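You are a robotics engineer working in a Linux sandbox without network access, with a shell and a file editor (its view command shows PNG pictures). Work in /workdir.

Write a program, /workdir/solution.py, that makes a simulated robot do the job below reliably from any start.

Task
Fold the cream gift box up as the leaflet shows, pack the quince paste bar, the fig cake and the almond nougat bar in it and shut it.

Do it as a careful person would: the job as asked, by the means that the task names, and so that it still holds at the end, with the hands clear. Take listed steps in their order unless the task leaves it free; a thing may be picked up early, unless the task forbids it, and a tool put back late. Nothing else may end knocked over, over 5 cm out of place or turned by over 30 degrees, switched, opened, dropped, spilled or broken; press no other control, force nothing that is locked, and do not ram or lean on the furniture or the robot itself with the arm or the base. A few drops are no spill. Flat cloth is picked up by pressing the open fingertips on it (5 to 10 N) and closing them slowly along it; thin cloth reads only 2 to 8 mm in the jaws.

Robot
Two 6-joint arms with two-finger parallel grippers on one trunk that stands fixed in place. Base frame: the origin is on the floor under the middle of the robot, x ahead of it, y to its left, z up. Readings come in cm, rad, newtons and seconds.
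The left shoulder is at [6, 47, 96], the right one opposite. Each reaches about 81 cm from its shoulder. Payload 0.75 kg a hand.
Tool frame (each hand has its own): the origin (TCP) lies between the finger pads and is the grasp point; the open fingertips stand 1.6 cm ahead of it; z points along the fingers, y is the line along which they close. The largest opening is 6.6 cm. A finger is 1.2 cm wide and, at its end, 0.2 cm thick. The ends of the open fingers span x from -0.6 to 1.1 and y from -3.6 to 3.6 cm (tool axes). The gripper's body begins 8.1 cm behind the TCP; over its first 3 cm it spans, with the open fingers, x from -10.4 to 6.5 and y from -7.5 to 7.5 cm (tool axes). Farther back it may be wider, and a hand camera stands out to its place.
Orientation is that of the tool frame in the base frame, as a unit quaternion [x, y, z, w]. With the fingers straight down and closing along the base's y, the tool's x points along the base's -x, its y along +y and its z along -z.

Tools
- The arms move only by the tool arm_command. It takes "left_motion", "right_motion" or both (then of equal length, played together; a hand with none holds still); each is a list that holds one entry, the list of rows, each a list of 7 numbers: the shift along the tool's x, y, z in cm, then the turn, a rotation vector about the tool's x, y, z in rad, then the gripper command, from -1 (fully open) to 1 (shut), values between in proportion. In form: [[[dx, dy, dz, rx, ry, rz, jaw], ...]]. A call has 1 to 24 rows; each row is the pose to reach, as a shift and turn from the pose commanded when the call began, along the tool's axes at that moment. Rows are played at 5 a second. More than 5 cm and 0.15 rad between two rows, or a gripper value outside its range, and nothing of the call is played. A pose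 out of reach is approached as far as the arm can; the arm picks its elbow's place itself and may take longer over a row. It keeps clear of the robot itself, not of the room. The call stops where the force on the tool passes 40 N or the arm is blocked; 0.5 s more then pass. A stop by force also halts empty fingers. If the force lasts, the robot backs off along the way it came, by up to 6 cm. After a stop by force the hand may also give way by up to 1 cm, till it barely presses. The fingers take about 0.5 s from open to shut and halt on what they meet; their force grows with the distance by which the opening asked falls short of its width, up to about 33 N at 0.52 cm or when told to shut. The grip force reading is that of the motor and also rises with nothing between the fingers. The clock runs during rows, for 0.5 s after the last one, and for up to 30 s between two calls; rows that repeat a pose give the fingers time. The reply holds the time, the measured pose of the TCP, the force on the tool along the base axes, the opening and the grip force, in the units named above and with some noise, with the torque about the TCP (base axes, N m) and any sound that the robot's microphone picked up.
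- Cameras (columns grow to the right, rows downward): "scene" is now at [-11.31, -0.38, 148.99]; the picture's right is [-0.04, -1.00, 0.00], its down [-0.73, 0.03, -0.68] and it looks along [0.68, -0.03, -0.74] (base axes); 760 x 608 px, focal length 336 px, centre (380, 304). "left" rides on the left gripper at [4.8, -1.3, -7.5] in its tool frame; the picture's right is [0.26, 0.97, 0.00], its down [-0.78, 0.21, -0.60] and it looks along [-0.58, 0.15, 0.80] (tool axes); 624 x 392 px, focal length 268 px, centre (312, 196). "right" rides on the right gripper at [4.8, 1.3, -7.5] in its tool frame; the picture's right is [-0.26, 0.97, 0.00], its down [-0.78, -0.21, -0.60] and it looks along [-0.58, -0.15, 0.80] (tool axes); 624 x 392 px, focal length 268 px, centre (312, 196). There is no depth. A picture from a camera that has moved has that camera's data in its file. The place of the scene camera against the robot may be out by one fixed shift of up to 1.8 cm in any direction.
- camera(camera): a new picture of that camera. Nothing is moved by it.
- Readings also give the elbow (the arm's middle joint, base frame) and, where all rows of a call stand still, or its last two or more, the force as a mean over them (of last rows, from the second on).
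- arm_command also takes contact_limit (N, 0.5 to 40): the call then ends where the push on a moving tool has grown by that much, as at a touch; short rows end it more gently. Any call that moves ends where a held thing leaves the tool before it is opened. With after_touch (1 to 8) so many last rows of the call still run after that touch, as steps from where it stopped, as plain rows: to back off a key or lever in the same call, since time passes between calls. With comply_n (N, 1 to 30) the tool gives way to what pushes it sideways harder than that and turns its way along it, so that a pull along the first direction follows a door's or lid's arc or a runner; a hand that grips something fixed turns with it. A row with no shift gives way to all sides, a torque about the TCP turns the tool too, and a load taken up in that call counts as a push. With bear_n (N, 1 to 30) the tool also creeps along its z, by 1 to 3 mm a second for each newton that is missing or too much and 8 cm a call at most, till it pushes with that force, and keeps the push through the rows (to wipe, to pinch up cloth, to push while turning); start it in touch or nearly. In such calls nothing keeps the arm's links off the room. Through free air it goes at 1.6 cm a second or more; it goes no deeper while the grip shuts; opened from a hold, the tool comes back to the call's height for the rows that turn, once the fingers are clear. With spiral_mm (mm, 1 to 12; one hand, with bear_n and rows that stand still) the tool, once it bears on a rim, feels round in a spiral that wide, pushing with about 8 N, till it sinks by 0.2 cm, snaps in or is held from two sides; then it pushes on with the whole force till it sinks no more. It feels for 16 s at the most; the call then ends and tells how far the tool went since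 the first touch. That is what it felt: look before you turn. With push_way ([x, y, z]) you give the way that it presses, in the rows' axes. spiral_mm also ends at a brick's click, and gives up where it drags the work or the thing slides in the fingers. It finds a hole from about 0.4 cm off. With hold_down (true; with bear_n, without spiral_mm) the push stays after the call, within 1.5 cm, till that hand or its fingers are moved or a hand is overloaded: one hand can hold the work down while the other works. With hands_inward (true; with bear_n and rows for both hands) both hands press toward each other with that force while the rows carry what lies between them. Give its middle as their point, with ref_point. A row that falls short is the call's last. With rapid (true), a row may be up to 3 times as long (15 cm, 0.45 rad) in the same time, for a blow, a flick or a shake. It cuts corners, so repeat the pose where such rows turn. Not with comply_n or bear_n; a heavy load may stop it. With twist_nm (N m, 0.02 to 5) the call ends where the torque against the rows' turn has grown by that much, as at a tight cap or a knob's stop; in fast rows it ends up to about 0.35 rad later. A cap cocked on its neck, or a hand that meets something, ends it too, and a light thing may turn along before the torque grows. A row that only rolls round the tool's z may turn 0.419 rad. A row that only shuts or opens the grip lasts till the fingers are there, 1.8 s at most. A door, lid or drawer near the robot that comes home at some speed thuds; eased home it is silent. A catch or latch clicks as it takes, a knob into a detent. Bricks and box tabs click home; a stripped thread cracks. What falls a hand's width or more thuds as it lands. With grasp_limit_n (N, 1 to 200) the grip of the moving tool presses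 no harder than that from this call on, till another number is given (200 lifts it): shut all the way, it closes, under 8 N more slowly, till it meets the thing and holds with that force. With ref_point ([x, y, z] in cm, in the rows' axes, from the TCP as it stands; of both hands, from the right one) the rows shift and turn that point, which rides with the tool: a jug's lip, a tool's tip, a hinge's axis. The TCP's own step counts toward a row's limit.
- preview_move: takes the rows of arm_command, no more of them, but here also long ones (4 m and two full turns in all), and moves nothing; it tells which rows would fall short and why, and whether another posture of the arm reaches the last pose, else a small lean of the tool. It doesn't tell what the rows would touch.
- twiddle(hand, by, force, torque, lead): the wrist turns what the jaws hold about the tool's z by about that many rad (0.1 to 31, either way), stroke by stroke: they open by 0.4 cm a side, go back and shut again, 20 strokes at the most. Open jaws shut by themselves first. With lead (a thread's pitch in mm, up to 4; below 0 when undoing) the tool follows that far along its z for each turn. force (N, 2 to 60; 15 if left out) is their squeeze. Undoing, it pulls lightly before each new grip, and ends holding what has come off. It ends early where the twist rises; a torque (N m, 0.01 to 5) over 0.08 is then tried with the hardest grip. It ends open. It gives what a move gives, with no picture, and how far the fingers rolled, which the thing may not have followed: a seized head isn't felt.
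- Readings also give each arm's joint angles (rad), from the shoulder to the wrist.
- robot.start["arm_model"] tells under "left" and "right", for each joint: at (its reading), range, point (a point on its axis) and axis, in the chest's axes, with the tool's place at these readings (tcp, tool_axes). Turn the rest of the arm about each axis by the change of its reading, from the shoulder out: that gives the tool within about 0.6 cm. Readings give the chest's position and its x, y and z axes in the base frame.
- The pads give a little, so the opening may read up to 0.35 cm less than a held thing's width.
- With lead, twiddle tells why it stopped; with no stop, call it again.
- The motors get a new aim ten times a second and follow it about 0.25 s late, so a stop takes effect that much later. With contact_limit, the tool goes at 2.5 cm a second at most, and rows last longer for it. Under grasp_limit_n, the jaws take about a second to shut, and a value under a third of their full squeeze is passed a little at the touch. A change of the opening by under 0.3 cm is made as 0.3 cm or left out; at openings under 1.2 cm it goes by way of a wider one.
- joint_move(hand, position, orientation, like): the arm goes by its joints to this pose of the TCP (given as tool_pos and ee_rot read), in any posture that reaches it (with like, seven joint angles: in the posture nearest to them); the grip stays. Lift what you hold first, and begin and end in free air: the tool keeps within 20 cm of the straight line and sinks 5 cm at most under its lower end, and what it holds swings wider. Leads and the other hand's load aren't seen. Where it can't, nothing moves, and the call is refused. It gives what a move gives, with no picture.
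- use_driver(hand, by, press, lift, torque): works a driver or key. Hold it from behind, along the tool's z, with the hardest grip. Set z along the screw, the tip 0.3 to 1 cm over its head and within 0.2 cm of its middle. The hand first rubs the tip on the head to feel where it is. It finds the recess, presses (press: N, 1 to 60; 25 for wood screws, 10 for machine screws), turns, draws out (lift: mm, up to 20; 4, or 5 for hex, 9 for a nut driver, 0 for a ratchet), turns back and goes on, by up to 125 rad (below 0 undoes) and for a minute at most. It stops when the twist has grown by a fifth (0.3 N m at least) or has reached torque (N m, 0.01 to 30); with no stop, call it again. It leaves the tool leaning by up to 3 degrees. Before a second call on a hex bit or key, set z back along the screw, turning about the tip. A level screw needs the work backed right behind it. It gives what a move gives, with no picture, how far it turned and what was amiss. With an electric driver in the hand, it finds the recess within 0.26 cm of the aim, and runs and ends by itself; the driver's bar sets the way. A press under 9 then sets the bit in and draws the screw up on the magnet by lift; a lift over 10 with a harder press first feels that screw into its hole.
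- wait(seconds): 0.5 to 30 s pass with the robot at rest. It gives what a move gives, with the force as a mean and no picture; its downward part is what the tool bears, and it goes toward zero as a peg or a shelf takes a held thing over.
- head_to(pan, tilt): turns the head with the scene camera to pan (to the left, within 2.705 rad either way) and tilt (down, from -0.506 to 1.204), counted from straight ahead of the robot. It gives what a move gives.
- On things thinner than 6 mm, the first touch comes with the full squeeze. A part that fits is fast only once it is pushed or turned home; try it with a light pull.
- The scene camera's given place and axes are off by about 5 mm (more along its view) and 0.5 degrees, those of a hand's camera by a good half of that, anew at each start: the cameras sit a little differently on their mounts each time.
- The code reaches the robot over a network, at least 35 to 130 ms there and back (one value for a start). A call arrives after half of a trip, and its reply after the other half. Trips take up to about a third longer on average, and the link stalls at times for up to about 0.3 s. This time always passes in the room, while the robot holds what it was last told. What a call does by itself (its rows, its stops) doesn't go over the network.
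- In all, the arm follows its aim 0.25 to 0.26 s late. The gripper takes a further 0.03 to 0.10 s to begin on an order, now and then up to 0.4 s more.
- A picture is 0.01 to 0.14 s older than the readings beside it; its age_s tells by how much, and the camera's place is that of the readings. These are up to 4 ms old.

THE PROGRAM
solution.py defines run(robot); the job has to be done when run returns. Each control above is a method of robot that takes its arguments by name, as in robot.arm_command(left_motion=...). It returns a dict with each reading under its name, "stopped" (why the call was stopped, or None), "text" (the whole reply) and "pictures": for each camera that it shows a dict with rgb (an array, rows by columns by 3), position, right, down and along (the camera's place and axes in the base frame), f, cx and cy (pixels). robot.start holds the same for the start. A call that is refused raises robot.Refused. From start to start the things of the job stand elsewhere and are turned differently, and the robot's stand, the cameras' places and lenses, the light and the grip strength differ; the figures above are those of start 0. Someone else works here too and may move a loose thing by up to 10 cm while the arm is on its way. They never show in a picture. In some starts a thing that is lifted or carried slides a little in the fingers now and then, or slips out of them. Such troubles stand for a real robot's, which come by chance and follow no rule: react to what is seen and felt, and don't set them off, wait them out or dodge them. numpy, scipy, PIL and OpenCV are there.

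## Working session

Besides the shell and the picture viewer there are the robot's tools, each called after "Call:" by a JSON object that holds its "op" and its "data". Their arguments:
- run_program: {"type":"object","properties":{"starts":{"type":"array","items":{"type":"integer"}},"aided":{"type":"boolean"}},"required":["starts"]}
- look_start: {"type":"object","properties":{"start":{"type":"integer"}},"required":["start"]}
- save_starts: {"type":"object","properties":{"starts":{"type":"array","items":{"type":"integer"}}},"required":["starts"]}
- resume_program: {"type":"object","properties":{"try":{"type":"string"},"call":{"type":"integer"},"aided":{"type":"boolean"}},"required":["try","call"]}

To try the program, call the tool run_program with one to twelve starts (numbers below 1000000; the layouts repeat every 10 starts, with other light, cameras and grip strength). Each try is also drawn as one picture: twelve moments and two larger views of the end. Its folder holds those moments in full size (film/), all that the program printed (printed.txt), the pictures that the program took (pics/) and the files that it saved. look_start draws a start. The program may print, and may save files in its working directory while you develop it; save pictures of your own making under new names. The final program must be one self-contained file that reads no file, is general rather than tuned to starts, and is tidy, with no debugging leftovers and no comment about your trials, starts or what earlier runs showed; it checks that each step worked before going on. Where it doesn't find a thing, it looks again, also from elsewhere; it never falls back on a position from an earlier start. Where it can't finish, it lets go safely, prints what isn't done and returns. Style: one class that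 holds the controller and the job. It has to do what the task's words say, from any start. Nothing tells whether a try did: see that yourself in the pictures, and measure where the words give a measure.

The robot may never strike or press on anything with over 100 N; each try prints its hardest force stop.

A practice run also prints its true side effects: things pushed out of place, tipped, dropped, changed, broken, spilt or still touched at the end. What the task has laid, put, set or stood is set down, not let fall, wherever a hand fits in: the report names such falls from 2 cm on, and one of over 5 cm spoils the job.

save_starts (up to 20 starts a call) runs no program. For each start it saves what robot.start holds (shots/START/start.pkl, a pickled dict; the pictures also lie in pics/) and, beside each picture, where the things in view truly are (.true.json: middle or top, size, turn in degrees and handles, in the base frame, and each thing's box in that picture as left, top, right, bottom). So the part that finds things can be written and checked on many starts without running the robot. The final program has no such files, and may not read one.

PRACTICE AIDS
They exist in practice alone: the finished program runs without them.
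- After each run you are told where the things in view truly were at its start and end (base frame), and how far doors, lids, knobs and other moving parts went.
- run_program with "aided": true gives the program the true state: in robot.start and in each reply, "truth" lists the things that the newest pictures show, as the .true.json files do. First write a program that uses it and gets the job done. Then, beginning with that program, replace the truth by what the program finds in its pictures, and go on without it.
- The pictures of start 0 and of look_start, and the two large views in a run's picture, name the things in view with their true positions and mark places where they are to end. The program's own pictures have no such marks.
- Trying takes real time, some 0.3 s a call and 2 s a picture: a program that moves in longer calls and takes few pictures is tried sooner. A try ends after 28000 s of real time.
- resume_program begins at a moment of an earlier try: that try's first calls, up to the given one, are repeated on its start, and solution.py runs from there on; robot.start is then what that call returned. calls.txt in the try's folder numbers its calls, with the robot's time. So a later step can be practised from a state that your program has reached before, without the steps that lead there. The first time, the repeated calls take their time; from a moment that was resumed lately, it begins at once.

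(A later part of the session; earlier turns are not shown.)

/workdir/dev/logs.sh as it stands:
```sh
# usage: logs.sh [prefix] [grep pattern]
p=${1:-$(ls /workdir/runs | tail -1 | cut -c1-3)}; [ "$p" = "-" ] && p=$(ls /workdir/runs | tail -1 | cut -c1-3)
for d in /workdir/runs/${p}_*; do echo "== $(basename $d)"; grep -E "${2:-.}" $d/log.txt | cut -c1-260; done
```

Call:
{"op": "run_program", "data": {"starts": [20,21,22,23,24,25,26,27,28,29], "aided": true}}

```text
start 20: the program ran to its end; ended at 908 s after 590 calls; force stops 2, the hardest at 40 N; side effects: none; picture: runs/083_start20/film.png
truly, at the start (base frame, cm): cream gift box middle [48.4, -1.8, 74.1], turned 120.0 degrees; quince paste bar middle [40.0, 30.3, 75.0], turned 85.0 degrees; cream gift box inside top [48.1, -2.0, 74.3], turned 120.0 degrees; fig cake middle [51.2, 41.6, 75.0], turned -37.0 degrees; almond nougat bar middle [66.9, -39.6, 75.0], turned 100.0 degrees; cream gift box lid middle [34.1, -10.3, 74.1], turned to -0.0 degrees (shut 90.0, open 0.0); cream gift box tuck flap middle [27.3, -14.2, 74.1], turned to -0.0 degrees (shut 90.0, open 0.0); cream gift box left lid wing middle [39.6, -19.9, 74.1], turned to 0.0 degrees (shut 90.0, open 0.0); cream gift box back wall middle [41.2, -6.1, 74.1], turned to -0.0 degrees (shut 90.0, open 0.0); cream gift box right inner wall middle [38.9, 14.5, 74.1], turned to 0.0 degrees (shut 90.0, open 0.0); cream gift box right lid wing middle [28.3, -0.7, 74.1], turned to 0.0 degrees (shut 90.0, open 0.0); cream gift box right wall top middle [40.3, 11.9, 74.1], turned to 0.0 degrees (shut 90.0, open 0.0); cream gift box right outer wall middle [41.9, 9.4, 74.1], turned to 0.0 degrees (shut 90.0, open 0.0); cream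 gift box right front ear middle [49.2, 13.1, 74.1], turned to -0.0 degrees (shut 90.0, open 0.0); cream gift box left back ear middle [47.6, -16.8, 74.1], turned to 0.0 degrees (shut 90.0, open 0.0); cream gift box right back ear middle [35.0, 4.8, 74.1], turned to 0.0 degrees (shut 90.0, open 0.0)
truly, at the end (base frame, cm): cream gift box middle [36.7, -0.5, 74.1], turned -90.0 degrees; quince paste bar middle [39.9, 45.9, 75.0], turned 49.0 degrees; cream gift box inside top [37.1, -0.5, 74.3], turned -90.0 degrees; fig cake middle [51.1, 46.1, 75.0], turned 49.0 degrees; almond nougat bar middle [55.4, -45.8, 75.0], turned 129.0 degrees; cream gift box right inner wall middle [36.6, -18.8, 77.2], turned to 1.0 degrees (shut 90.0, open 0.0); cream gift box left wall top middle [36.7, 12.7, 79.0], turned to 33.9 degrees (shut 90.0, open 0.0); cream gift box left lid wing middle [41.8, 9.8, 85.3], turned to 55.1 degrees (shut 90.0, open 0.0); cream gift box right lid wing middle [43.3, -11.6, 85.2], turned to 0.2 degrees (shut 90.0, open 0.0); cream gift box left inner wall middle [36.7, 10.2, 79.9], turned to 75.2 degrees (shut 90.0, open 0.0); cream gift box right wall top middle [36.6, -16.1, 76.0], turned to 4.9 degrees (shut 90.0, open 0.0); cream gift box left front ear middle [32.5, 10.1, 77.3], turned to 76.8 degrees (shut 90.0, open 0.0); cream gift box left outer wall middle [36.7, 11.3, 76.4], turned to 57.5 degrees (shut 90.0, open 0.0); cream gift box right front ear middle [32.3, -11.2, 77.3], turned to 73.3 degrees (shut 90.0, open 0.0); cream gift box right outer wall middle [36.6, -13.3, 75.0], turned to 18.5 degrees (shut 90.0, open 0.0); cream gift box left back ear middle [40.2, 9.7, 76.9], turned to 85.4 degrees (shut 90.0, open 0.0)
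truly, parts that move: cream gift box lid turns from 90 (shut) to 0 (open) degrees: -0 at the start, -2.6 to 17.2 on the way, 1.9 at the end; cream gift box tuck flap turns from 90 (shut) to 0 (open) degrees: -0 at the start, -0.5 to -0 on the way, -0.4 at the end; cream gift box left lid wing turns from 90 (shut) to 0 (open) degrees: 0 at the start, 0 to 100.8 on the way, 55.1 at the end; cream gift box back wall turns from 90 (shut) to 0 (open) degrees: -0 at the start, -0.1 to 89.7 on the way, 84.4 at the end; cream gift box right inner wall turns from 90 (shut) to 0 (open) degrees: 0 at the start, -2.6 to 6.7 on the way, 1 at the end; cream gift box right lid wing turns from 90 (shut) to 0 (open) degrees: 0 at the start, 0 to 0.2 on the way, 0.2 at the end; cream gift box right wall top turns from 90 (shut) to 0 (open) degrees: 0 at the start, -2.4 to 11.9 on the way, 4.9 at the end; cream gift box right outer wall turns from 90 (shut) to 0 (open) degrees: 0 at the start, -0.5 to 84.8 on the way, 18.5 at the end

start 21: the program ran to its end; ended at 999 s after 620 calls; force stops 0; side effects: none; picture: runs/083_start21/film.png
truly, at the start (base frame, cm): cream gift box middle [47.6, -7.7, 74.1], turned 72.0 degrees; quince paste bar middle [32.7, 29.9, 75.0], turned -76.0 degrees; cream gift box inside top [47.2, -7.6, 74.3], turned 72.0 degrees; fig cake middle [44.8, 33.4, 75.0], turned -57.0 degrees; almond nougat bar middle [34.9, -42.9, 75.0], turned -22.0 degrees; cream gift box left lid wing middle [28.2, -13.2, 74.1], turned to 0.0 degrees (shut 90.0, open 0.0); cream gift box left back ear middle [35.9, -17.1, 74.1], turned to 0.0 degrees (shut 90.0, open 0.0); cream gift box lid middle [31.7, -2.6, 74.1], turned to -0.0 degrees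 (shut 90.0, open 0.0); cream gift box back wall middle [39.6, -5.1, 74.1], turned to -0.0 degrees (shut 90.0, open 0.0); cream gift box left outer wall middle [43.6, -20.1, 74.1], turned to -0.0 degrees (shut 90.0, open 0.0); cream gift box tuck flap middle [24.2, -0.2, 74.1], turned to -0.0 degrees (shut 90.0, open 0.0); cream gift box left wall top middle [42.7, -22.9, 74.1], turned to 0.0 degrees (shut 90.0, open 0.0); cream gift box left inner wall middle [41.8, -25.7, 74.1], turned to 0.0 degrees (shut 90.0, open 0.0); cream gift box right lid wing middle [35.0, 8.0, 74.1], turned to 0.0 degrees (shut 90.0, open 0.0); cream gift box right back ear middle [43.5, 6.8, 74.1], turned to 0.0 degrees (shut 90.0, open 0.0); cream gift box left front ear middle [51.7, -22.1, 74.1], turned to -0.0 degrees (shut 90.0, open 0.0)
truly, at the end (base frame, cm): cream gift box left wall top middle [37.1, 9.9, 79.4], turned to 93.2 degrees (shut 90.0, open 0.0); cream gift box right wall top middle [38.0, -10.1, 79.4], turned to 93.5 degrees (shut 90.0, open 0.0); cream gift box left outer wall middle [37.1, 10.3, 76.8], turned to 89.5 degrees (shut 90.0, open 0.0); cream gift box left inner wall middle [37.1, 9.5, 76.8], turned to 86.0 degrees (shut 90.0, open 0.0); cream gift box right outer wall middle [38.1, -10.4, 76.8], turned to 89.5 degrees (shut 90.0, open 0.0); cream gift box right inner wall middle [38.0, -9.7, 76.8], turned to 85.7 degrees (shut 90.0, open 0.0)
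truly, parts that move: cream gift box left lid wing turns from 90 (shut) to 0 (open) degrees: 0 at the start, 0 to 172 on the way, 103.3 at the end; cream gift box left back ear turns from 90 (shut) to 0 (open) degrees: 0 at the start, -32.5 to 155.9 on the way, 89.5 at the end; cream gift box lid turns from 90 (shut) to 0 (open) degrees: -0 at the start, -0 to 91 on the way, 91 at the end; cream gift box back wall turns from 90 (shut) to 0 (open) degrees: -0 at the start, -0 to 91.5 on the way, 91.4 at the end; cream gift box left outer wall turns from 90 (shut) to 0 (open) degrees: -0 at the start, -1.4 to 90.6 on the way, 89.5 at the end; cream gift box tuck flap turns from 90 (shut) to 0 (open) degrees: -0 at the start, -1.2 to 121 on the way, 88.5 at the end; cream gift box left wall top turns from 90 (shut) to 0 (open) degrees: 0 at the start, -0.1 to 98.1 on the way, 93.2 at the end; cream gift box left inner wall turns from 90 (shut) to 0 (open) degrees: 0 at the start, 0 to 111.4 on the way, 86 at the end

start 22: the program ran to its end; ended at 952 s after 595 calls; force stops 0; side effects: none; picture: runs/083_start22/film.png
truly, at the start (base frame, cm): cream gift box middle [36.6, -7.9, 74.1], turned -44.0 degrees; quince paste bar middle [27.1, 31.3, 75.0], turned 73.0 degrees; cream gift box inside top [36.8, -7.6, 74.3], turned -44.0 degrees; fig cake middle [53.3, 30.1, 75.0], turned 14.0 degrees; almond nougat bar middle [26.2, -26.9, 75.0], turned -43.0 degrees; cream gift box front wall middle [30.7, -13.9, 74.1], turned to 0.0 degrees (shut 90.0, open 0.0); cream gift box back wall middle [42.4, -1.8, 74.1], turned to -0.0 degrees (shut 90.0, open 0.0); cream gift box left front ear middle [21.8, -5.1, 74.1], turned to -0.0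 degrees (shut 90.0, open 0.0); cream gift box right front ear middle [39.8, -22.5, 74.1], turned to -0.0 degrees (shut 90.0, open 0.0); cream gift box left outer wall middle [27.2, 1.2, 74.1], turned to -0.0 degrees (shut 90.0, open 0.0); cream gift box right outer wall middle [45.9, -16.9, 74.1], turned to -0.0 degrees (shut 90.0, open 0.0); cream gift box left wall top middle [25.1, 3.3, 74.1], turned to 0.0 degrees (shut 90.0, open 0.0); cream gift box right wall top middle [48.0, -19.0, 74.1], turned to 0.0 degrees (shut 90.0, open 0.0); cream gift box left back ear middle [33.4, 6.8, 74.1], turned to 0.0 degrees (shut 90.0, open 0.0); cream gift box right back ear middle [51.3, -10.7, 74.1], turned to 0.0 degrees (shut 90.0, open 0.0); cream gift box left inner wall middle [23.0, 5.3, 74.1], turned to 0.0 degrees (shut 90.0, open 0.0)
truly, at the end (base frame, cm): cream gift box left wall top middle [36.2, 10.9, 79.4], turned to 93.6 degrees (shut 90.0, open 0.0); cream gift box right wall top middle [37.1, -9.1, 79.4], turned to 92.6 degrees (shut 90.0, open 0.0); cream gift box left outer wall middle [36.2, 11.3, 76.8], turned to 89.5 degrees (shut 90.0, open 0.0); cream gift box left inner wall middle [36.2, 10.5, 76.8], turned to 85.7 degrees (shut 90.0, open 0.0); cream gift box right outer wall middle [37.2, -9.4, 76.8], turned to 89.5 degrees (shut 90.0, open 0.0); cream gift box right inner wall middle [37.1, -8.7, 76.8], turned to 86.6 degrees (shut 90.0, open 0.0)
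truly, parts that move: cream gift box front wall turns from 90 (shut) to 0 (open) degrees: 0 at the start, 0 to 137.2 on the way, 89 at the end; cream gift box back wall turns from 90 (shut) to 0 (open) degrees: -0 at the start, -0 to 91.5 on the way, 91.4 at the end; cream gift box left front ear turns from 90 (shut) to 0 (open) degrees: -0 at the start, -2.6 to 156.7 on the way, 89.5 at the end; cream gift box right front ear turns from 90 (shut) to 0 (open) degrees: -0 at the start, -2.1 to 155.7 on the way, 89.5 at the end; cream gift box left outer wall turns from 90 (shut) to 0 (open) degrees: -0 at the start, -0 to 90.6 on the way, 89.5 at the end; cream gift box right outer wall turns from 90 (shut) to 0 (open) degrees: -0 at the start, -0.1 to 90.5 on the way, 89.5 at the end; cream gift box left wall top turns from 90 (shut) to 0 (open) degrees: 0 at the start, 0 to 98.1 on the way, 93.6 at the end; cream gift box right wall top turns from 90 (shut) to 0 (open) degrees: 0 at the start, -0.1 to 98.5 on the way, 92.6 at the end

start 23: the program ran to its end; ended at 847 s after 543 calls; force stops 1, the hardest at 40 N; side effects: none; picture: runs/083_start23/film.png
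truly, at the start (base frame, cm): cream gift box middle [30.9, 16.6, 74.1], turned -117.0 degrees; quince paste bar middle [55.1, 33.1, 75.0], turned -3.0 degrees; cream gift box inside top [31.3, 16.5, 74.3], turned -117.0 degrees; fig cake middle [33.7, 40.4, 75.0], turned 36.0 degrees; almond nougat bar middle [23.1, -28.1, 75.0], turned 67.0 degrees; cream gift box right outer wall middle [25.0, 5.0, 74.1], turned to -0.0 degrees (shut 90.0, open 0.0); cream gift box right back ear middle [32.6, 1.7, 74.1], turned to 0.0 degrees (shut 90.0, open 0.0); cream gift box right wall top middle [23.7, 2.4, 74.1], turned to 0.0 degrees (shut 90.0, open 0.0); cream gift box right inner wall middle [22.4, -0.2, 74.1], turned to 0.0 degrees (shut 90.0, open 0.0); cream gift box right lid wing middle [40.9, -0.9, 74.1], turned to 0.0 degrees (shut 90.0, open 0.0); cream gift box back wall middle [38.4, 12.9, 74.1], turned to -0.0 degrees (shut 90.0, open 0.0); cream gift box front wall middle [23.4, 20.4, 74.1], turned to 0.0 degrees (shut 90.0, open 0.0); cream gift box lid middle [45.8, 9.1, 74.1], turned to -0.0 degrees (shut 90.0, open 0.0); cream gift box left inner wall middle [39.4, 33.5, 74.1], turned to 0.0 degrees (shut 90.0, open 0.0); cream gift box left wall top middle [38.1, 30.9, 74.1], turned to 0.0 degrees (shut 90.0, open 0.0); cream gift box left front ear middle [29.2, 31.5, 74.1], turned to -0.0 degrees (shut 90.0, open 0.0)
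truly, at the end (base frame, cm): cream gift box middle [36.6, 0.0, 74.1], turned -89.0 degrees; quince paste bar middle [55.5, 45.9, 75.0], turned 50.0 degrees; cream gift box inside top [37.0, 0.0, 74.3], turned -89.0 degrees; fig cake middle [34.6, 46.0, 75.0], turned 50.0 degrees; almond nougat bar middle [33.5, -45.6, 75.0], turned -50.0 degrees; cream gift box right inner wall middle [36.9, -17.1, 79.4], turned to 1.1 degrees (shut 90.0, open 0.0); cream gift box left wall top middle [36.3, 13.3, 78.9], turned to 33.6 degrees (shut 90.0, open 0.0); cream gift box left lid wing middle [41.4, 10.5, 85.2], turned to 52.4 degrees (shut 90.0, open 0.0); cream gift box right wall top middle [36.8, -14.8, 77.6], turned to 1.0 degrees (shut 90.0, open 0.0); cream gift box left inner wall middle [36.4, 10.8, 79.9], turned to 74.7 degrees (shut 90.0, open 0.0); cream gift box right lid wing middle [43.3, -11.0, 85.1], turned to 0.2 degrees (shut 90.0, open 0.0); cream gift box left front ear middle [32.2, 10.6, 77.3], turned to 75.5 degrees (shut 90.0, open 0.0); cream gift box left outer wall middle [36.4, 11.9, 76.4], turned to 56.0 degrees (shut 90.0, open 0.0); cream gift box right front ear middle [32.6, -10.5, 77.3], turned to 79.5 degrees (shut 90.0, open 0.0); cream gift box right outer wall middle [36.8, -12.4, 75.8], turned to 37.3 degrees (shut 90.0, open 0.0); cream gift box left back ear middle [40.0, 10.4, 77.0], turned to 82.5 degrees (shut 90.0, open 0.0)
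truly, parts that move: cream gift box right outer wall turns from 90 (shut) to 0 (open) degrees: -0 at the start, -0.1 to 89.2 on the way, 37.3 at the end; cream gift box right back ear turns from 90 (shut) to 0 (open) degrees: 0 at the start, -68.1 to 157.4 on the way, 80 at the end; cream gift box right wall top turns from 90 (shut) to 0 (open) degrees: 0 at the start, -0.1 to 7.1 on the way, 1 at the end; cream gift box right inner wall turns from 90 (shut) to 0 (open) degrees: 0 at the start, 0 to 6 on the way, 1.1 at the end; cream gift box right lid wing turns from 90 (shut) to 0 (open) degrees: 0 at the start, 0 to 0.2 on the way, 0.2 at the end; cream gift box back wall turns from 90 (shut) to 0 (open) degrees: -0 at the start, -0 to 100.3 on the way, 83.1 at the end; cream gift box front wall turns from 90 (shut) to 0 (open) degrees: 0 at the start, 0 to 138 on the way, 71.8 at the end; cream gift box lid turns from 90 (shut) to 0 (open) degrees: -0 at the start, -0 to 16.7 on the way, 5 at the end

start 24: the program ran to its end; ended at 960 s after 618 calls; force stops 0; side effects: none; picture: runs/083_start24/film.png
truly, at the start (base frame, cm): cream gift box middle [41.7, 4.0, 74.1], turned 58.0 degrees; quince paste bar middle [36.4, 33.8, 75.0], turned -92.0 degrees; cream gift box inside top [41.4, 4.2, 74.3], turned 58.0 degrees; fig cake middle [47.3, 35.9, 75.0], turned 32.0 degrees; almond nougat bar middle [36.7, -27.5, 75.0], turned 77.0 degrees; cream gift box left back ear middle [28.1, -2.1, 74.1], turned to 0.0 degrees (shut 90.0, open 0.0); cream gift box left wall top middle [33.2, -9.5, 74.1], turned to 0.0 degrees (shut 90.0, open 0.0); cream gift box left inner wall middle [31.6, -12.0, 74.1], turned to 0.0 degrees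 (shut 90.0, open 0.0); cream gift box left outer wall middle [34.8, -7.0, 74.1], turned to -0.0 degrees (shut 90.0, open 0.0); cream gift box left lid wing middle [21.6, 3.6, 74.1], turned to 0.0 degrees (shut 90.0, open 0.0); cream gift box right lid wing middle [33.5, 22.4, 74.1], turned to 0.0 degrees (shut 90.0, open 0.0); cream gift box left front ear middle [42.0, -11.0, 74.1], turned to -0.0 degrees (shut 90.0, open 0.0); cream gift box right back ear middle [41.4, 19.0, 74.1], turned to 0.0 degrees (shut 90.0, open 0.0); cream gift box back wall middle [34.6, 8.5, 74.1], turned to -0.0 degrees (shut 90.0, open 0.0); cream gift box lid middle [27.7, 12.9, 74.1], turned to -0.0 degrees (shut 90.0, open 0.0); cream gift box tuck flap middle [21.0, 17.1, 74.1], turned to -0.0 degrees (shut 90.0, open 0.0)
truly, at the end (base frame, cm): cream gift box left wall top middle [35.8, 10.9, 79.4], turned to 92.8 degrees (shut 90.0, open 0.0); cream gift box left outer wall middle [35.7, 11.2, 76.8], turned to 89.5 degrees (shut 90.0, open 0.0); cream gift box right wall top middle [37.4, -9.1, 79.4], turned to 93.5 degrees (shut 90.0, open 0.0); cream gift box left inner wall middle [35.8, 10.5, 76.8], turned to 86.4 degrees (shut 90.0, open 0.0); cream gift box right outer wall middle [37.4, -9.4, 76.8], turned to 89.5 degrees (shut 90.0, open 0.0); cream gift box right inner wall middle [37.3, -8.7, 76.8], turned to 85.7 degrees (shut 90.0, open 0.0)
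truly, parts that move: cream gift box left back ear turns from 90 (shut) to 0 (open) degrees: 0 at the start, -30.6 to 156.8 on the way, 89.5 at the end; cream gift box left wall top turns from 90 (shut) to 0 (open) degrees: 0 at the start, 0 to 98 on the way, 92.8 at the end; cream gift box left inner wall turns from 90 (shut) to 0 (open) degrees: 0 at the start, 0 to 111.7 on the way, 86.4 at the end; cream gift box left outer wall turns from 90 (shut) to 0 (open) degrees: -0 at the start, -1.2 to 90.6 on the way, 89.5 at the end; cream gift box left lid wing turns from 90 (shut) to 0 (open) degrees: 0 at the start, 0 to 172 on the way, 103.3 at the end; cream gift box right lid wing turns from 90 (shut) to 0 (open) degrees: 0 at the start, -1.5 to 172 on the way, 100.3 at the end; cream gift box left front ear turns from 90 (shut) to 0 (open) degrees: -0 at the start, -2.7 to 152.8 on the way, 89.5 at the end; cream gift box right back ear turns from 90 (shut) to 0 (open) degrees: 0 at the start, -56.5 to 154.2 on the way, 89.5 at the end

start 25: the program ran to its end; ended at 901 s after 549 calls; force stops 0; side effects: none; picture: runs/083_start25/film.png
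truly, at the start (base frame, cm): cream gift box middle [48.5, 5.8, 74.1], turned 57.0 degrees; quince paste bar middle [44.2, 40.0, 75.0], turned -64.0 degrees; cream gift box inside top [48.2, 6.1, 74.3], turned 57.0 degrees; fig cake middle [32.2, 31.6, 75.0], turned 17.0 degrees; almond nougat bar middle [43.9, -26.6, 75.0], turned 55.0 degrees; cream gift box left back ear middle [34.8, -0.2, 74.1], turned to 0.0 degrees (shut 90.0, open 0.0); cream gift box left inner wall middle [38.2, -10.0, 74.1], turned to 0.0 degrees (shut 90.0, open 0.0); cream gift box left wall top middle [39.8, -7.6, 74.1], turned to 0.0 degrees (shut 90.0, open 0.0); cream gift box left lid wing middle [28.4, 5.7, 74.1], turned to 0.0 degrees (shut 90.0, open 0.0); cream gift box left outer wall middle [41.5, -5.1, 74.1], turned to -0.0 degrees (shut 90.0, open 0.0); cream gift box left front ear middle [48.7, -9.2, 74.1], turned to -0.0 degrees (shut 90.0, open 0.0); cream gift box back wall middle [41.5, 10.4, 74.1], turned to -0.0 degrees (shut 90.0, open 0.0); cream gift box lid middle [34.6, 14.9, 74.1], turned to -0.0 degrees (shut 90.0, open 0.0); cream gift box tuck flap middle [28.0, 19.2, 74.1], turned to -0.0 degrees (shut 90.0, open 0.0); cream gift box right lid wing middle [40.5, 24.3, 74.1], turned to 0.0 degrees (shut 90.0, open 0.0); cream gift box front wall middle [55.6, 1.3, 74.1], turned to 0.0 degrees (shut 90.0, open 0.0)
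truly, at the end (base frame, cm): cream gift box middle [37.3, -0.5, 74.1], turned -90.0 degrees; quince paste bar middle [44.5, 45.5, 75.0], turned -130.0 degrees; cream gift box inside top [37.7, -0.5, 74.3], turned -90.0 degrees; fig cake middle [56.3, 45.5, 75.0], turned 50.0 degrees; almond nougat bar middle [43.0, -46.3, 75.0], turned 130.0 degrees; cream gift box right inner wall middle [37.3, -19.0, 76.8], turned to 1.1 degrees (shut 90.0, open 0.0); cream gift box left wall top middle [37.3, 12.7, 79.0], turned to 33.8 degrees (shut 90.0, open 0.0); cream gift box left lid wing middle [42.1, 9.8, 85.1], turned to 55.9 degrees (shut 90.0, open 0.0); cream gift box right lid wing middle [43.7, -11.6, 85.2], turned to 0.5 degrees (shut 90.0, open 0.0); cream gift box left inner wall middle [37.3, 10.2, 79.9], turned to 75.8 degrees (shut 90.0, open 0.0); cream gift box right wall top middle [37.3, -16.2, 75.8], turned to 1.0 degrees (shut 90.0, open 0.0); cream gift box right front ear middle [33.0, -11.4, 77.3], turned to 68.7 degrees (shut 90.0, open 0.0); cream gift box left front ear middle [33.0, 10.0, 77.3], turned to 77.9 degrees (shut 90.0, open 0.0); cream gift box left outer wall middle [37.3, 11.3, 76.4], turned to 57.3 degrees (shut 90.0, open 0.0); cream gift box right outer wall middle [37.3, -13.4, 74.9], turned to 16.9 degrees (shut 90.0, open 0.0); cream gift box left back ear middle [40.8, 9.8, 77.0], turned to 82.8 degrees (shut 90.0, open 0.0)
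truly, parts that move: cream gift box left back ear turns from 90 (shut) to 0 (open) degrees: 0 at the start, -38.6 to 156.7 on the way, 82.8 at the end; cream gift box left inner wall turns from 90 (shut) to 0 (open) degrees: 0 at the start, -5.1 to 121.9 on the way, 75.8 at the end; cream gift box left wall top turns from 90 (shut) to 0 (open) degrees: 0 at the start, -1.7 to 65.6 on the way, 33.8 at the end; cream gift box left lid wing turns from 90 (shut) to 0 (open) degrees: 0 at the start, 0 to 121.2 on the way, 55.9 at the end; cream gift box left outer wall turns from 90 (shut) to 0 (open) degrees: -0 at the start, -1.1 to 91.2 on the way, 57.3 at the end; cream gift box left front ear turns from 90 (shut) to 0 (open) degrees: -0 at the start, -2.5 to 151.7 on the way, 77.9 at the end; cream gift box back wall turns from 90 (shut) to 0 (open) degrees: -0 at the start, -0 to 89 on the way, 83 at the end; cream gift box lid turns from 90 (shut) to 0 (open) degrees: -0 at the start, -0 to 21.3 on the way, 7.2 at the end

start 26: the program ran to its end; ended at 1003 s after 641 calls; force stops 1, the hardest at 40 N; side effects: none; picture: runs/083_start26/film.png
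truly, at the start (base frame, cm): cream gift box middle [31.7, 9.9, 74.1], turned -87.0 degrees; quince paste bar middle [37.3, 34.9, 75.0], turned -173.0 degrees; cream gift box inside top [32.1, 9.9, 74.3], turned -87.0 degrees; fig cake middle [52.8, 33.3, 75.0], turned 13.0 degrees; almond nougat bar middle [44.0, -31.8, 75.0], turned -18.0 degrees; cream gift box right wall top middle [32.4, -6.1, 74.1], turned to 0.0 degrees (shut 90.0, open 0.0); cream gift box right inner wall middle [32.6, -9.0, 74.1], turned to 0.0 degrees (shut 90.0, open 0.0); cream gift box right outer wall middle [32.3, -3.1, 74.1], turned to -0.0 degrees (shut 90.0, open 0.0); cream gift box right back ear middle [40.5, -2.2, 74.1], turned to 0.0 degrees (shut 90.0, open 0.0); cream gift box right front ear middle [24.0, -3.0, 74.1], turned to -0.0 degrees (shut 90.0, open 0.0); cream gift box right lid wing middle [49.0, -0.4, 74.1], turned to 0.0 degrees (shut 90.0, open 0.0); cream gift box back wall middle [40.1, 10.3, 74.1], turned to -0.0 degrees (shut 90.0, open 0.0); cream gift box front wall middle [23.3, 9.5, 74.1], turned to 0.0 degrees (shut 90.0, open 0.0); cream gift box left back ear middle [39.3, 22.8, 74.1], turned to 0.0 degrees (shut 90.0, open 0.0); cream gift box left inner wall middle [30.8, 28.8, 74.1], turned to 0.0 degrees (shut 90.0, open 0.0); cream gift box left wall top middle [30.9, 25.8, 74.1], turned to 0.0 degrees (shut 90.0, open 0.0)
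truly, at the end (base frame, cm): cream gift box left wall top middle [35.6, 11.1, 79.4], turned to 92.7 degrees (shut 90.0, open 0.0); cream gift box left outer wall middle [35.6, 11.4, 76.8], turned to 89.5 degrees (shut 90.0, open 0.0); cream gift box left inner wall middle [35.7, 10.7, 76.8], turned to 86.5 degrees (shut 90.0, open 0.0); cream gift box right wall top middle [37.6, -8.9, 79.4], turned to 93.4 degrees (shut 90.0, open 0.0); cream gift box right outer wall middle [37.6, -9.2, 76.8], turned to 89.5 degrees (shut 90.0, open 0.0); cream gift box right inner wall middle [37.5, -8.5, 76.8], turned to 85.8 degrees (shut 90.0, open 0.0)
truly, parts that move: cream gift box right wall top turns from 90 (shut) to 0 (open) degrees: 0 at the start, -0.1 to 98.3 on the way, 93.4 at the end; cream gift box right inner wall turns from 90 (shut) to 0 (open) degrees: 0 at the start, 0 to 108.4 on the way, 85.8 at the end; cream gift box right outer wall turns from 90 (shut) to 0 (open) degrees: -0 at the start, -0.1 to 90.5 on the way, 89.5 at the end; cream gift box right back ear turns from 90 (shut) to 0 (open) degrees: 0 at the start, -57.4 to 158 on the way, 89.5 at the end; cream gift box right front ear turns from 90 (shut) to 0 (open) degrees: -0 at the start, -11.6 to 154.8 on the way, 89.5 at the end; cream gift box right lid wing turns from 90 (shut) to 0 (open) degrees: 0 at the start, -1.8 to 172 on the way, 101.4 at the end; cream gift box back wall turns from 90 (shut) to 0 (open) degrees: -0 at the start, -0 to 91.5 on the way, 91.2 at the end; cream gift box front wall turns from 90 (shut) to 0 (open) degrees: 0 at the start, 0 to 137.1 on the way, 89.2 at the end

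start 27: the program ran to its end; ended at 899 s after 575 calls; force stops 0; side effects: none; picture: runs/083_start27/film.png
truly, at the start (base frame, cm): cream gift box middle [37.3, -10.1, 74.1], turned -60.0 degrees; quince paste bar middle [36.7, 33.9, 75.0], turned -105.0 degrees; cream gift box inside top [37.6, -9.9, 74.3], turned -60.0 degrees; fig cake middle [46.9, 31.6, 75.0], turned 27.0 degrees; almond nougat bar middle [30.0, -37.5, 75.0], turned -171.0 degrees; cream gift box left back ear middle [38.2, 4.9, 74.1], turned to 0.0 degrees (shut 90.0, open 0.0); cream gift box left lid wing middle [46.2, 8.0, 74.1], turned to 0.0 degrees (shut 90.0, open 0.0); cream gift box left inner wall middle [27.8, 6.3, 74.1], turned to 0.0 degrees (shut 90.0, open 0.0); cream gift box left wall top middle [29.3, 3.8, 74.1], turned to 0.0 degrees (shut 90.0, open 0.0); cream gift box left outer wall middle [30.8, 1.2, 74.1], turned to -0.0 degrees (shut 90.0, open 0.0); cream gift box front wall middle [30.1, -14.3, 74.1], turned to 0.0 degrees (shut 90.0, open 0.0); cream gift box lid middle [51.7, -1.7, 74.1], turned to -0.0 degrees (shut 90.0, open 0.0); cream gift box right front ear middle [36.4, -25.0, 74.1], turned to -0.0 degrees (shut 90.0, open 0.0); cream gift box back wall middle [44.6, -5.8, 74.1], turned to -0.0 degrees (shut 90.0, open 0.0); cream gift box left front ear middle [23.9, -3.4, 74.1], turned to -0.0 degrees (shut 90.0, open 0.0); cream gift box right outer wall middle [43.8, -21.3, 74.1], turned to -0.0 degrees (shut 90.0, open 0.0)
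truly, at the end (base frame, cm): cream gift box left wall top middle [37.2, 10.9, 79.4], turned to 92.8 degrees (shut 90.0, open 0.0); cream gift box right wall top middle [38.2, -9.1, 79.4], turned to 92.7 degrees (shut 90.0, open 0.0); cream gift box left outer wall middle [37.2, 11.2, 76.8], turned to 89.5 degrees (shut 90.0, open 0.0); cream gift box left inner wall middle [37.2, 10.5, 76.8], turned to 86.4 degrees (shut 90.0, open 0.0); cream gift box right outer wall middle [38.2, -9.4, 76.8], turned to 89.5 degrees (shut 90.0, open 0.0); cream gift box right inner wall middle [38.2, -8.7, 76.8], turned to 86.5 degrees (shut 90.0, open 0.0)
truly, parts that move: cream gift box left back ear turns from 90 (shut) to 0 (open) degrees: 0 at the start, -30 to 157.9 on the way, 89.5 at the end; cream gift box left lid wing turns from 90 (shut) to 0 (open) degrees: 0 at the start, 0 to 172 on the way, 103.3 at the end; cream gift box left inner wall turns from 90 (shut) to 0 (open) degrees: 0 at the start, 0 to 110.4 on the way, 86.4 at the end; cream gift box left wall top turns from 90 (shut) to 0 (open) degrees: 0 at the start, 0 to 98.2 on the way, 92.8 at the end; cream gift box left outer wall turns from 90 (shut) to 0 (open) degrees: -0 at the start, -0 to 90.6 on the way, 89.5 at the end; cream gift box front wall turns from 90 (shut) to 0 (open) degrees: 0 at the start, 0 to 137.6 on the way, 89.1 at the end; cream gift box lid turns from 90 (shut) to 0 (open) degrees: -0 at the start, -0 to 91.1 on the way, 91.1 at the end; cream gift box right front ear turns from 90 (shut) to 0 (open) degrees: -0 at the start, -2.6 to 152.7 on the way, 89.5 at the end

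start 28: the program ran to its end; ended at 596 s after 375 calls; force stops 0; side effects: none; picture: runs/083_start28/film.png
truly, at the start (base frame, cm): cream gift box middle [35.8, -1.9, 74.1], turned -126.0 degrees; quince paste bar middle [28.2, 29.0, 75.0], turned -36.0 degrees; cream gift box inside top [36.2, -2.1, 74.3], turned -126.0 degrees; fig cake middle [62.7, 31.8, 75.0], turned -33.0 degrees; almond nougat bar middle [37.6, -28.0, 75.0], turned 18.0 degrees; cream gift box right outer wall middle [28.3, -12.4, 74.1], turned to -0.0 degrees (shut 90.0, open 0.0); cream gift box left front ear middle [36.4, 13.1, 74.1], turned to -0.0 degrees (shut 90.0, open 0.0); cream gift box right back ear middle [35.2, -16.9, 74.1], turned to 0.0 degrees (shut 90.0, open 0.0); cream gift box right wall top middle [26.5, -14.9, 74.1], turned to 0.0 degrees (shut 90.0, open 0.0); cream gift box right inner wall middle [24.8, -17.2, 74.1], turned to 0.0 degrees (shut 90.0, open 0.0); cream gift box back wall middle [42.7, -6.8, 74.1], turned to -0.0 degrees (shut 90.0, open 0.0); cream gift box left inner wall middle [46.9, 13.5, 74.1], turned to 0.0 degrees (shut 90.0, open 0.0); cream gift box left wall top middle [45.2, 11.1, 74.1], turned to 0.0 degrees (shut 90.0, open 0.0); cream gift box right front ear middle [21.8, -7.2, 74.1], turned to -0.0 degrees (shut 90.0, open 0.0); cream gift box left outer wall middle [43.4, 8.7, 74.1], turned to -0.0 degrees (shut 90.0, open 0.0); cream gift box right lid wing middle [43.0, -20.7, 74.1], turned to 0.0 degrees (shut 90.0, open 0.0)
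truly, at the end (base frame, cm): cream gift box middle [33.8, 6.0, 79.9], turned -149.0 degrees; quince paste bar middle [34.1, 45.9, 75.0], turned 50.0 degrees; cream gift box inside top [33.9, 5.8, 79.5], turned -149.0 degrees; fig cake middle [55.6, 45.6, 75.0], turned -130.0 degrees; almond nougat bar middle [37.5, -46.2, 75.0], turned -50.0 degrees; cream gift box left front ear middle [44.6, 9.4, 85.5], turned to 66.6 degrees (shut 90.0, open 0.0); cream gift box left wall top middle [48.1, 10.2, 80.3], turned to 0.2 degrees (shut 90.0, open 0.0); cream gift box left outer wall middle [45.2, 10.8, 80.1], turned to 43.5 degrees (shut 90.0, open 0.0); cream gift box left inner wall middle [51.1, 9.9, 80.5], turned to -8.4 degrees (shut 90.0, open 0.0); cream gift box front wall middle [34.5, 4.9, 87.3], turned to 55.9 degrees (shut 90.0, open 0.0); cream gift box left back ear middle [44.4, 8.7, 76.6], turned to 78.9 degrees (shut 90.0, open 0.0); cream gift box left lid wing middle [49.3, 1.7, 75.1], turned to 16.9 degrees (shut 90.0, open 0.0); cream gift box right inner wall middle [22.7, -7.6, 80.6], turned to 1.0 degrees (shut 90.0, open 0.0); cream gift box right wall top middle [23.4, -4.8, 80.3], turned to 0.9 degrees (shut 90.0, open 0.0); cream gift box back wall middle [35.5, 3.1, 74.1], turned to 83.1 degrees (shut 90.0, open 0.0); cream gift box lid middle [39.8, -3.9, 74.5], turned to 3.6 degrees (shut 90.0, open 0.0)
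truly, parts that move: cream gift box right outer wall turns from 90 (shut) to 0 (open) degrees: -0 at the start, -0.1 to 89.3 on the way, 43.2 at the end; cream gift box left front ear turns from 90 (shut) to 0 (open) degrees: -0 at the start, -2.3 to 126.2 on the way, 66.6 at the end; cream gift box right back ear turns from 90 (shut) to 0 (open) degrees: 0 at the start, -60.3 to 158.7 on the way, 80 at the end; cream gift box right wall top turns from 90 (shut) to 0 (open) degrees: 0 at the start, -0.1 to 6.9 on the way, 0.9 at the end; cream gift box right inner wall turns from 90 (shut) to 0 (open) degrees: 0 at the start, 0 to 5.7 on the way, 1 at the end; cream gift box back wall turns from 90 (shut) to 0 (open) degrees: -0 at the start, -0 to 86 on the way, 83.1 at the end; cream gift box left inner wall turns from 90 (shut) to 0 (open) degrees: 0 at the start, -29.4 to 4.2 on the way, -8.4 at the end; cream gift box left wall top turns from 90 (shut) to 0 (open) degrees: 0 at the start, -15.7 to 5.2 on the way, 0.2 at the end

start 29: the program ran to its end; ended at 948 s after 621 calls; force stops 0; side effects: none; picture: runs/083_start29/film.png
truly, at the start (base frame, cm): cream gift box middle [32.5, 8.6, 74.1], turned -163.0 degrees; quince paste bar middle [30.5, 33.7, 75.0], turned -9.0 degrees; cream gift box inside top [32.6, 8.2, 74.3], turned -163.0 degrees; fig cake middle [51.5, 35.0, 75.0], turned -149.0 degrees; almond nougat bar middle [42.2, -29.0, 75.0], turned 20.0 degrees; cream gift box right back ear middle [23.0, -3.0, 74.1], turned to 0.0 degrees (shut 90.0, open 0.0); cream gift box back wall middle [35.0, 0.6, 74.1], turned to -0.0 degrees (shut 90.0, open 0.0); cream gift box right lid wing middle [26.9, -10.7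, 74.1], turned to 0.0 degrees (shut 90.0, open 0.0); cream gift box lid middle [37.5, -7.3, 74.1], turned to -0.0 degrees (shut 90.0, open 0.0); cream gift box right outer wall middle [20.1, 4.7, 74.1], turned to -0.0 degrees (shut 90.0, open 0.0); cream gift box tuck flap middle [39.8, -14.8, 74.1], turned to -0.0 degrees (shut 90.0, open 0.0); cream gift box left lid wing middle [48.1, -4.1, 74.1], turned to 0.0 degrees (shut 90.0, open 0.0); cream gift box left back ear middle [46.9, 4.5, 74.1], turned to 0.0 degrees (shut 90.0, open 0.0); cream gift box front wall middle [30.0, 16.6, 74.1], turned to 0.0 degrees (shut 90.0, open 0.0); cream gift box left front ear middle [41.9, 20.3, 74.1], turned to -0.0 degrees (shut 90.0, open 0.0); cream gift box left outer wall middle [44.9, 12.5, 74.1], turned to -0.0 degrees (shut 90.0, open 0.0)
truly, at the end (base frame, cm): cream gift box left wall top middle [37.8, 10.0, 79.4], turned to 93.6 degrees (shut 90.0, open 0.0); cream gift box right wall top middle [39.6, -10.0, 79.4], turned to 93.5 degrees (shut 90.0, open 0.0); cream gift box left outer wall middle [37.8, 10.3, 76.8], turned to 89.5 degrees (shut 90.0, open 0.0); cream gift box left inner wall middle [37.8, 9.6, 76.8], turned to 85.6 degrees (shut 90.0, open 0.0); cream gift box right outer wall middle [39.6, -10.3, 76.8], turned to 89.5 degrees (shut 90.0, open 0.0); cream gift box right inner wall middle [39.5, -9.6, 76.8], turned to 85.7 degrees (shut 90.0, open 0.0)
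truly, parts that move: cream gift box right back ear turns from 90 (shut) to 0 (open) degrees: 0 at the start, -58.5 to 155.3 on the way, 89.5 at the end; cream gift box back wall turns from 90 (shut) to 0 (open) degrees: -0 at the start, -0 to 91.5 on the way, 91.3 at the end; cream gift box right lid wing turns from 90 (shut) to 0 (open) degrees: 0 at the start, 0 to 172 on the way, 100.2 at the end; cream gift box lid turns from 90 (shut) to 0 (open) degrees: -0 at the start, -1 to 91.1 on the way, 91.1 at the end; cream gift box right outer wall turns from 90 (shut) to 0 (open) degrees: -0 at the start, -0.1 to 90.5 on the way, 89.5 at the end; cream gift box tuck flap turns from 90 (shut) to 0 (open) degrees: -0 at the start, -0.2 to 121.8 on the way, 88.4 at the end; cream gift box left lid wing turns from 90 (shut) to 0 (open) degrees: 0 at the start, 0 to 172 on the way, 103.3 at the end; cream gift box left back ear turns from 90 (shut) to 0 (open) degrees: 0 at the start, -31.9 to 156.3 on the way, 89.5 at the end
```

```bash
cd /workdir; sh dev/logs.sh - 'PRINT|FAILED|Failure|MOVED|END|MARK.*failed|stopped'
```

```text
== 083_start20
   #254 TEXT ['stopped in row 17 (left hand): the force on the tool passed its limit at 40 N (the readings are from after the stop); the commanded pose is now the measured one']
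#254 424s PRINT folding the left ears: the left hand was stopped
#261 433s MARK folding_left_ears_failed
#298 491s MARK folding_left_ears_failed+
   #427 TEXT ['stopped in row 12 (left hand): the held thing left the tool; the commanded pose is now the measured one']
#432 698s PRINT latching the left side: the left side has not rolled over its ears
#439 709s MARK latching_left_side_failed
   #459 TEXT ['stopped in row 7 (left hand): the held thing left the tool; the commanded pose is now the measured one']
#466 748s PRINT latching the left side: the left side has not rolled over its ears
#473 757s MARK latching_left_side_failed+
   #497 TEXT ['stopped in row 2 (left hand): the held thing left the tool; the commanded pose is now the measured one']
#531 832s MARK latching_left_side_failed++
   #549 TEXT ['stopped in row 8 (left hand): the force on the tool passed its limit at 40 N (the readings are from after the stop); the commanded pose is now the measured one']
#590 908s MARK latching_left_side_failed+++
#590 908s FAILED  File "solution.py", line 1589, in fold_up
    raise Failure(f"{goal} did not work")
<run_path>.Failure: latching the left side did not work
== 083_start21
   #23 TEXT ['stopped in row 12 (left hand): the held thing left the tool; the commanded pose is now the measured one']
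   #429 TEXT ['stopped in row 2 (right hand): the held thing left the tool; the commanded pose is now the measured one']
#620 998s    END lid:? tuck:? Lwing:103 Rwing:101 box [37.6, -0.1, 74.1] -87.0 F [2 5 1] [-2  4  0]
== 083_start22
#595 951s    END lid:? tuck:? Lwing:103 Rwing:101 box [36.7, 0.9, 74.1] -87.0 F [2 5 0] [-2  5  1]
== 083_start23
#226 378s MARK folding_left_ears_failed
   #367 TEXT ['stopped in row 12 (left hand): the force on the tool passed its limit at 40 N (the readings are from after the stop); the commanded pose is now the measured one']
#372 611s PRINT latching the left side: the left side has not rolled over its ears
#379 622s MARK latching_left_side_failed
#422 679s PRINT latching the left side: the left side has not rolled over its ears
#429 691s MARK latching_left_side_failed+
#486 769s MARK latching_left_side_failed++
#543 846s MARK latching_left_side_failed+++
#543 846s FAILED  File "solution.py", line 1589, in fold_up
    raise Failure(f"{goal} did not work")
<run_path>.Failure: latching the left side did not work
== 083_start24
#618 960s    END lid:? tuck:? Lwing:103 Rwing:100 box [36.6, 0.9, 74.1] -85.0 F [2 4 1] [-1  4  1]
== 083_start25
   #23 TEXT ['stopped in row 6 (left hand): the held thing left the tool; the commanded pose is now the measured one']
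#371 652s PRINT latching the left side: the left side has not rolled over its ears
#378 665s MARK latching_left_side_failed
#435 743s MARK latching_left_side_failed+
#492 822s MARK latching_left_side_failed++
#549 900s MARK latching_left_side_failed+++
#549 900s FAILED  File "solution.py", line 1589, in fold_up
    raise Failure(f"{goal} did not work")
<run_path>.Failure: latching the left side did not work
== 083_start26
   #223 TEXT ['stopped in row 17 (left hand): the force on the tool passed its limit at 40 N (the readings are from after the stop); the commanded pose is now the measured one']
#223 362s PRINT folding the left ears: the left hand was stopped
#230 371s MARK folding_left_ears_failed
#267 432s MARK folding_left_ears_failed+
#641 1002s    END lid:? tuck:? Lwing:103 Rwing:101 box [36.6, 1.1, 74.1] -84.0 F [2 4 1] [-1  4  0]
== 083_start27
#575 899s    END lid:? tuck:? Lwing:103 Rwing:101 box [37.7, 0.9, 74.1] -87.0 F [1 4 0] [-1  5  1]
== 083_start28
#343 534s PRINT latching the left side: the left side has not rolled over its ears
#350 548s MARK latching_left_side_failed
#355 560s PRINT latching the left side: the right hand was stopped
#362 570s MARK latching_left_side_failed+
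#363 577s PRINT latching the left side: an arm was stopped on its way
#368 583s MARK latching_left_side_failed++
#370 590s TRUE MOVED bare 0.17 [33.8, 5.9, 79.9] -149.0 84 {'right front ear': 65, 'right outer': 45, 'left front ear': 67, 'right back ear': 80, 'left inner': -8, 'left outer': 44, 'front': 56, 'left back ear': 79}
#370 590s PRINT latching the left side: the box has moved
#375 596s MARK latching_left_side_failed+++
#375 596s FAILED  File "solution.py", line 1589, in fold_up
    raise Failure(f"{goal} did not work")
<run_path>.Failure: latching the left side did not work
== 083_start29
   #347 TEXT ['stopped in row 2 (left hand): the held thing left the tool; the commanded pose is now the measured one']
   #435 TEXT ['stopped in row 9 (left hand): the held thing left the tool; the commanded pose is now the measured one']
#621 947s    END lid:? tuck:? Lwing:103 Rwing:100 box [38.7, 0.0, 74.1] -85.0 F [3 5 0] [-1  6  1]
```

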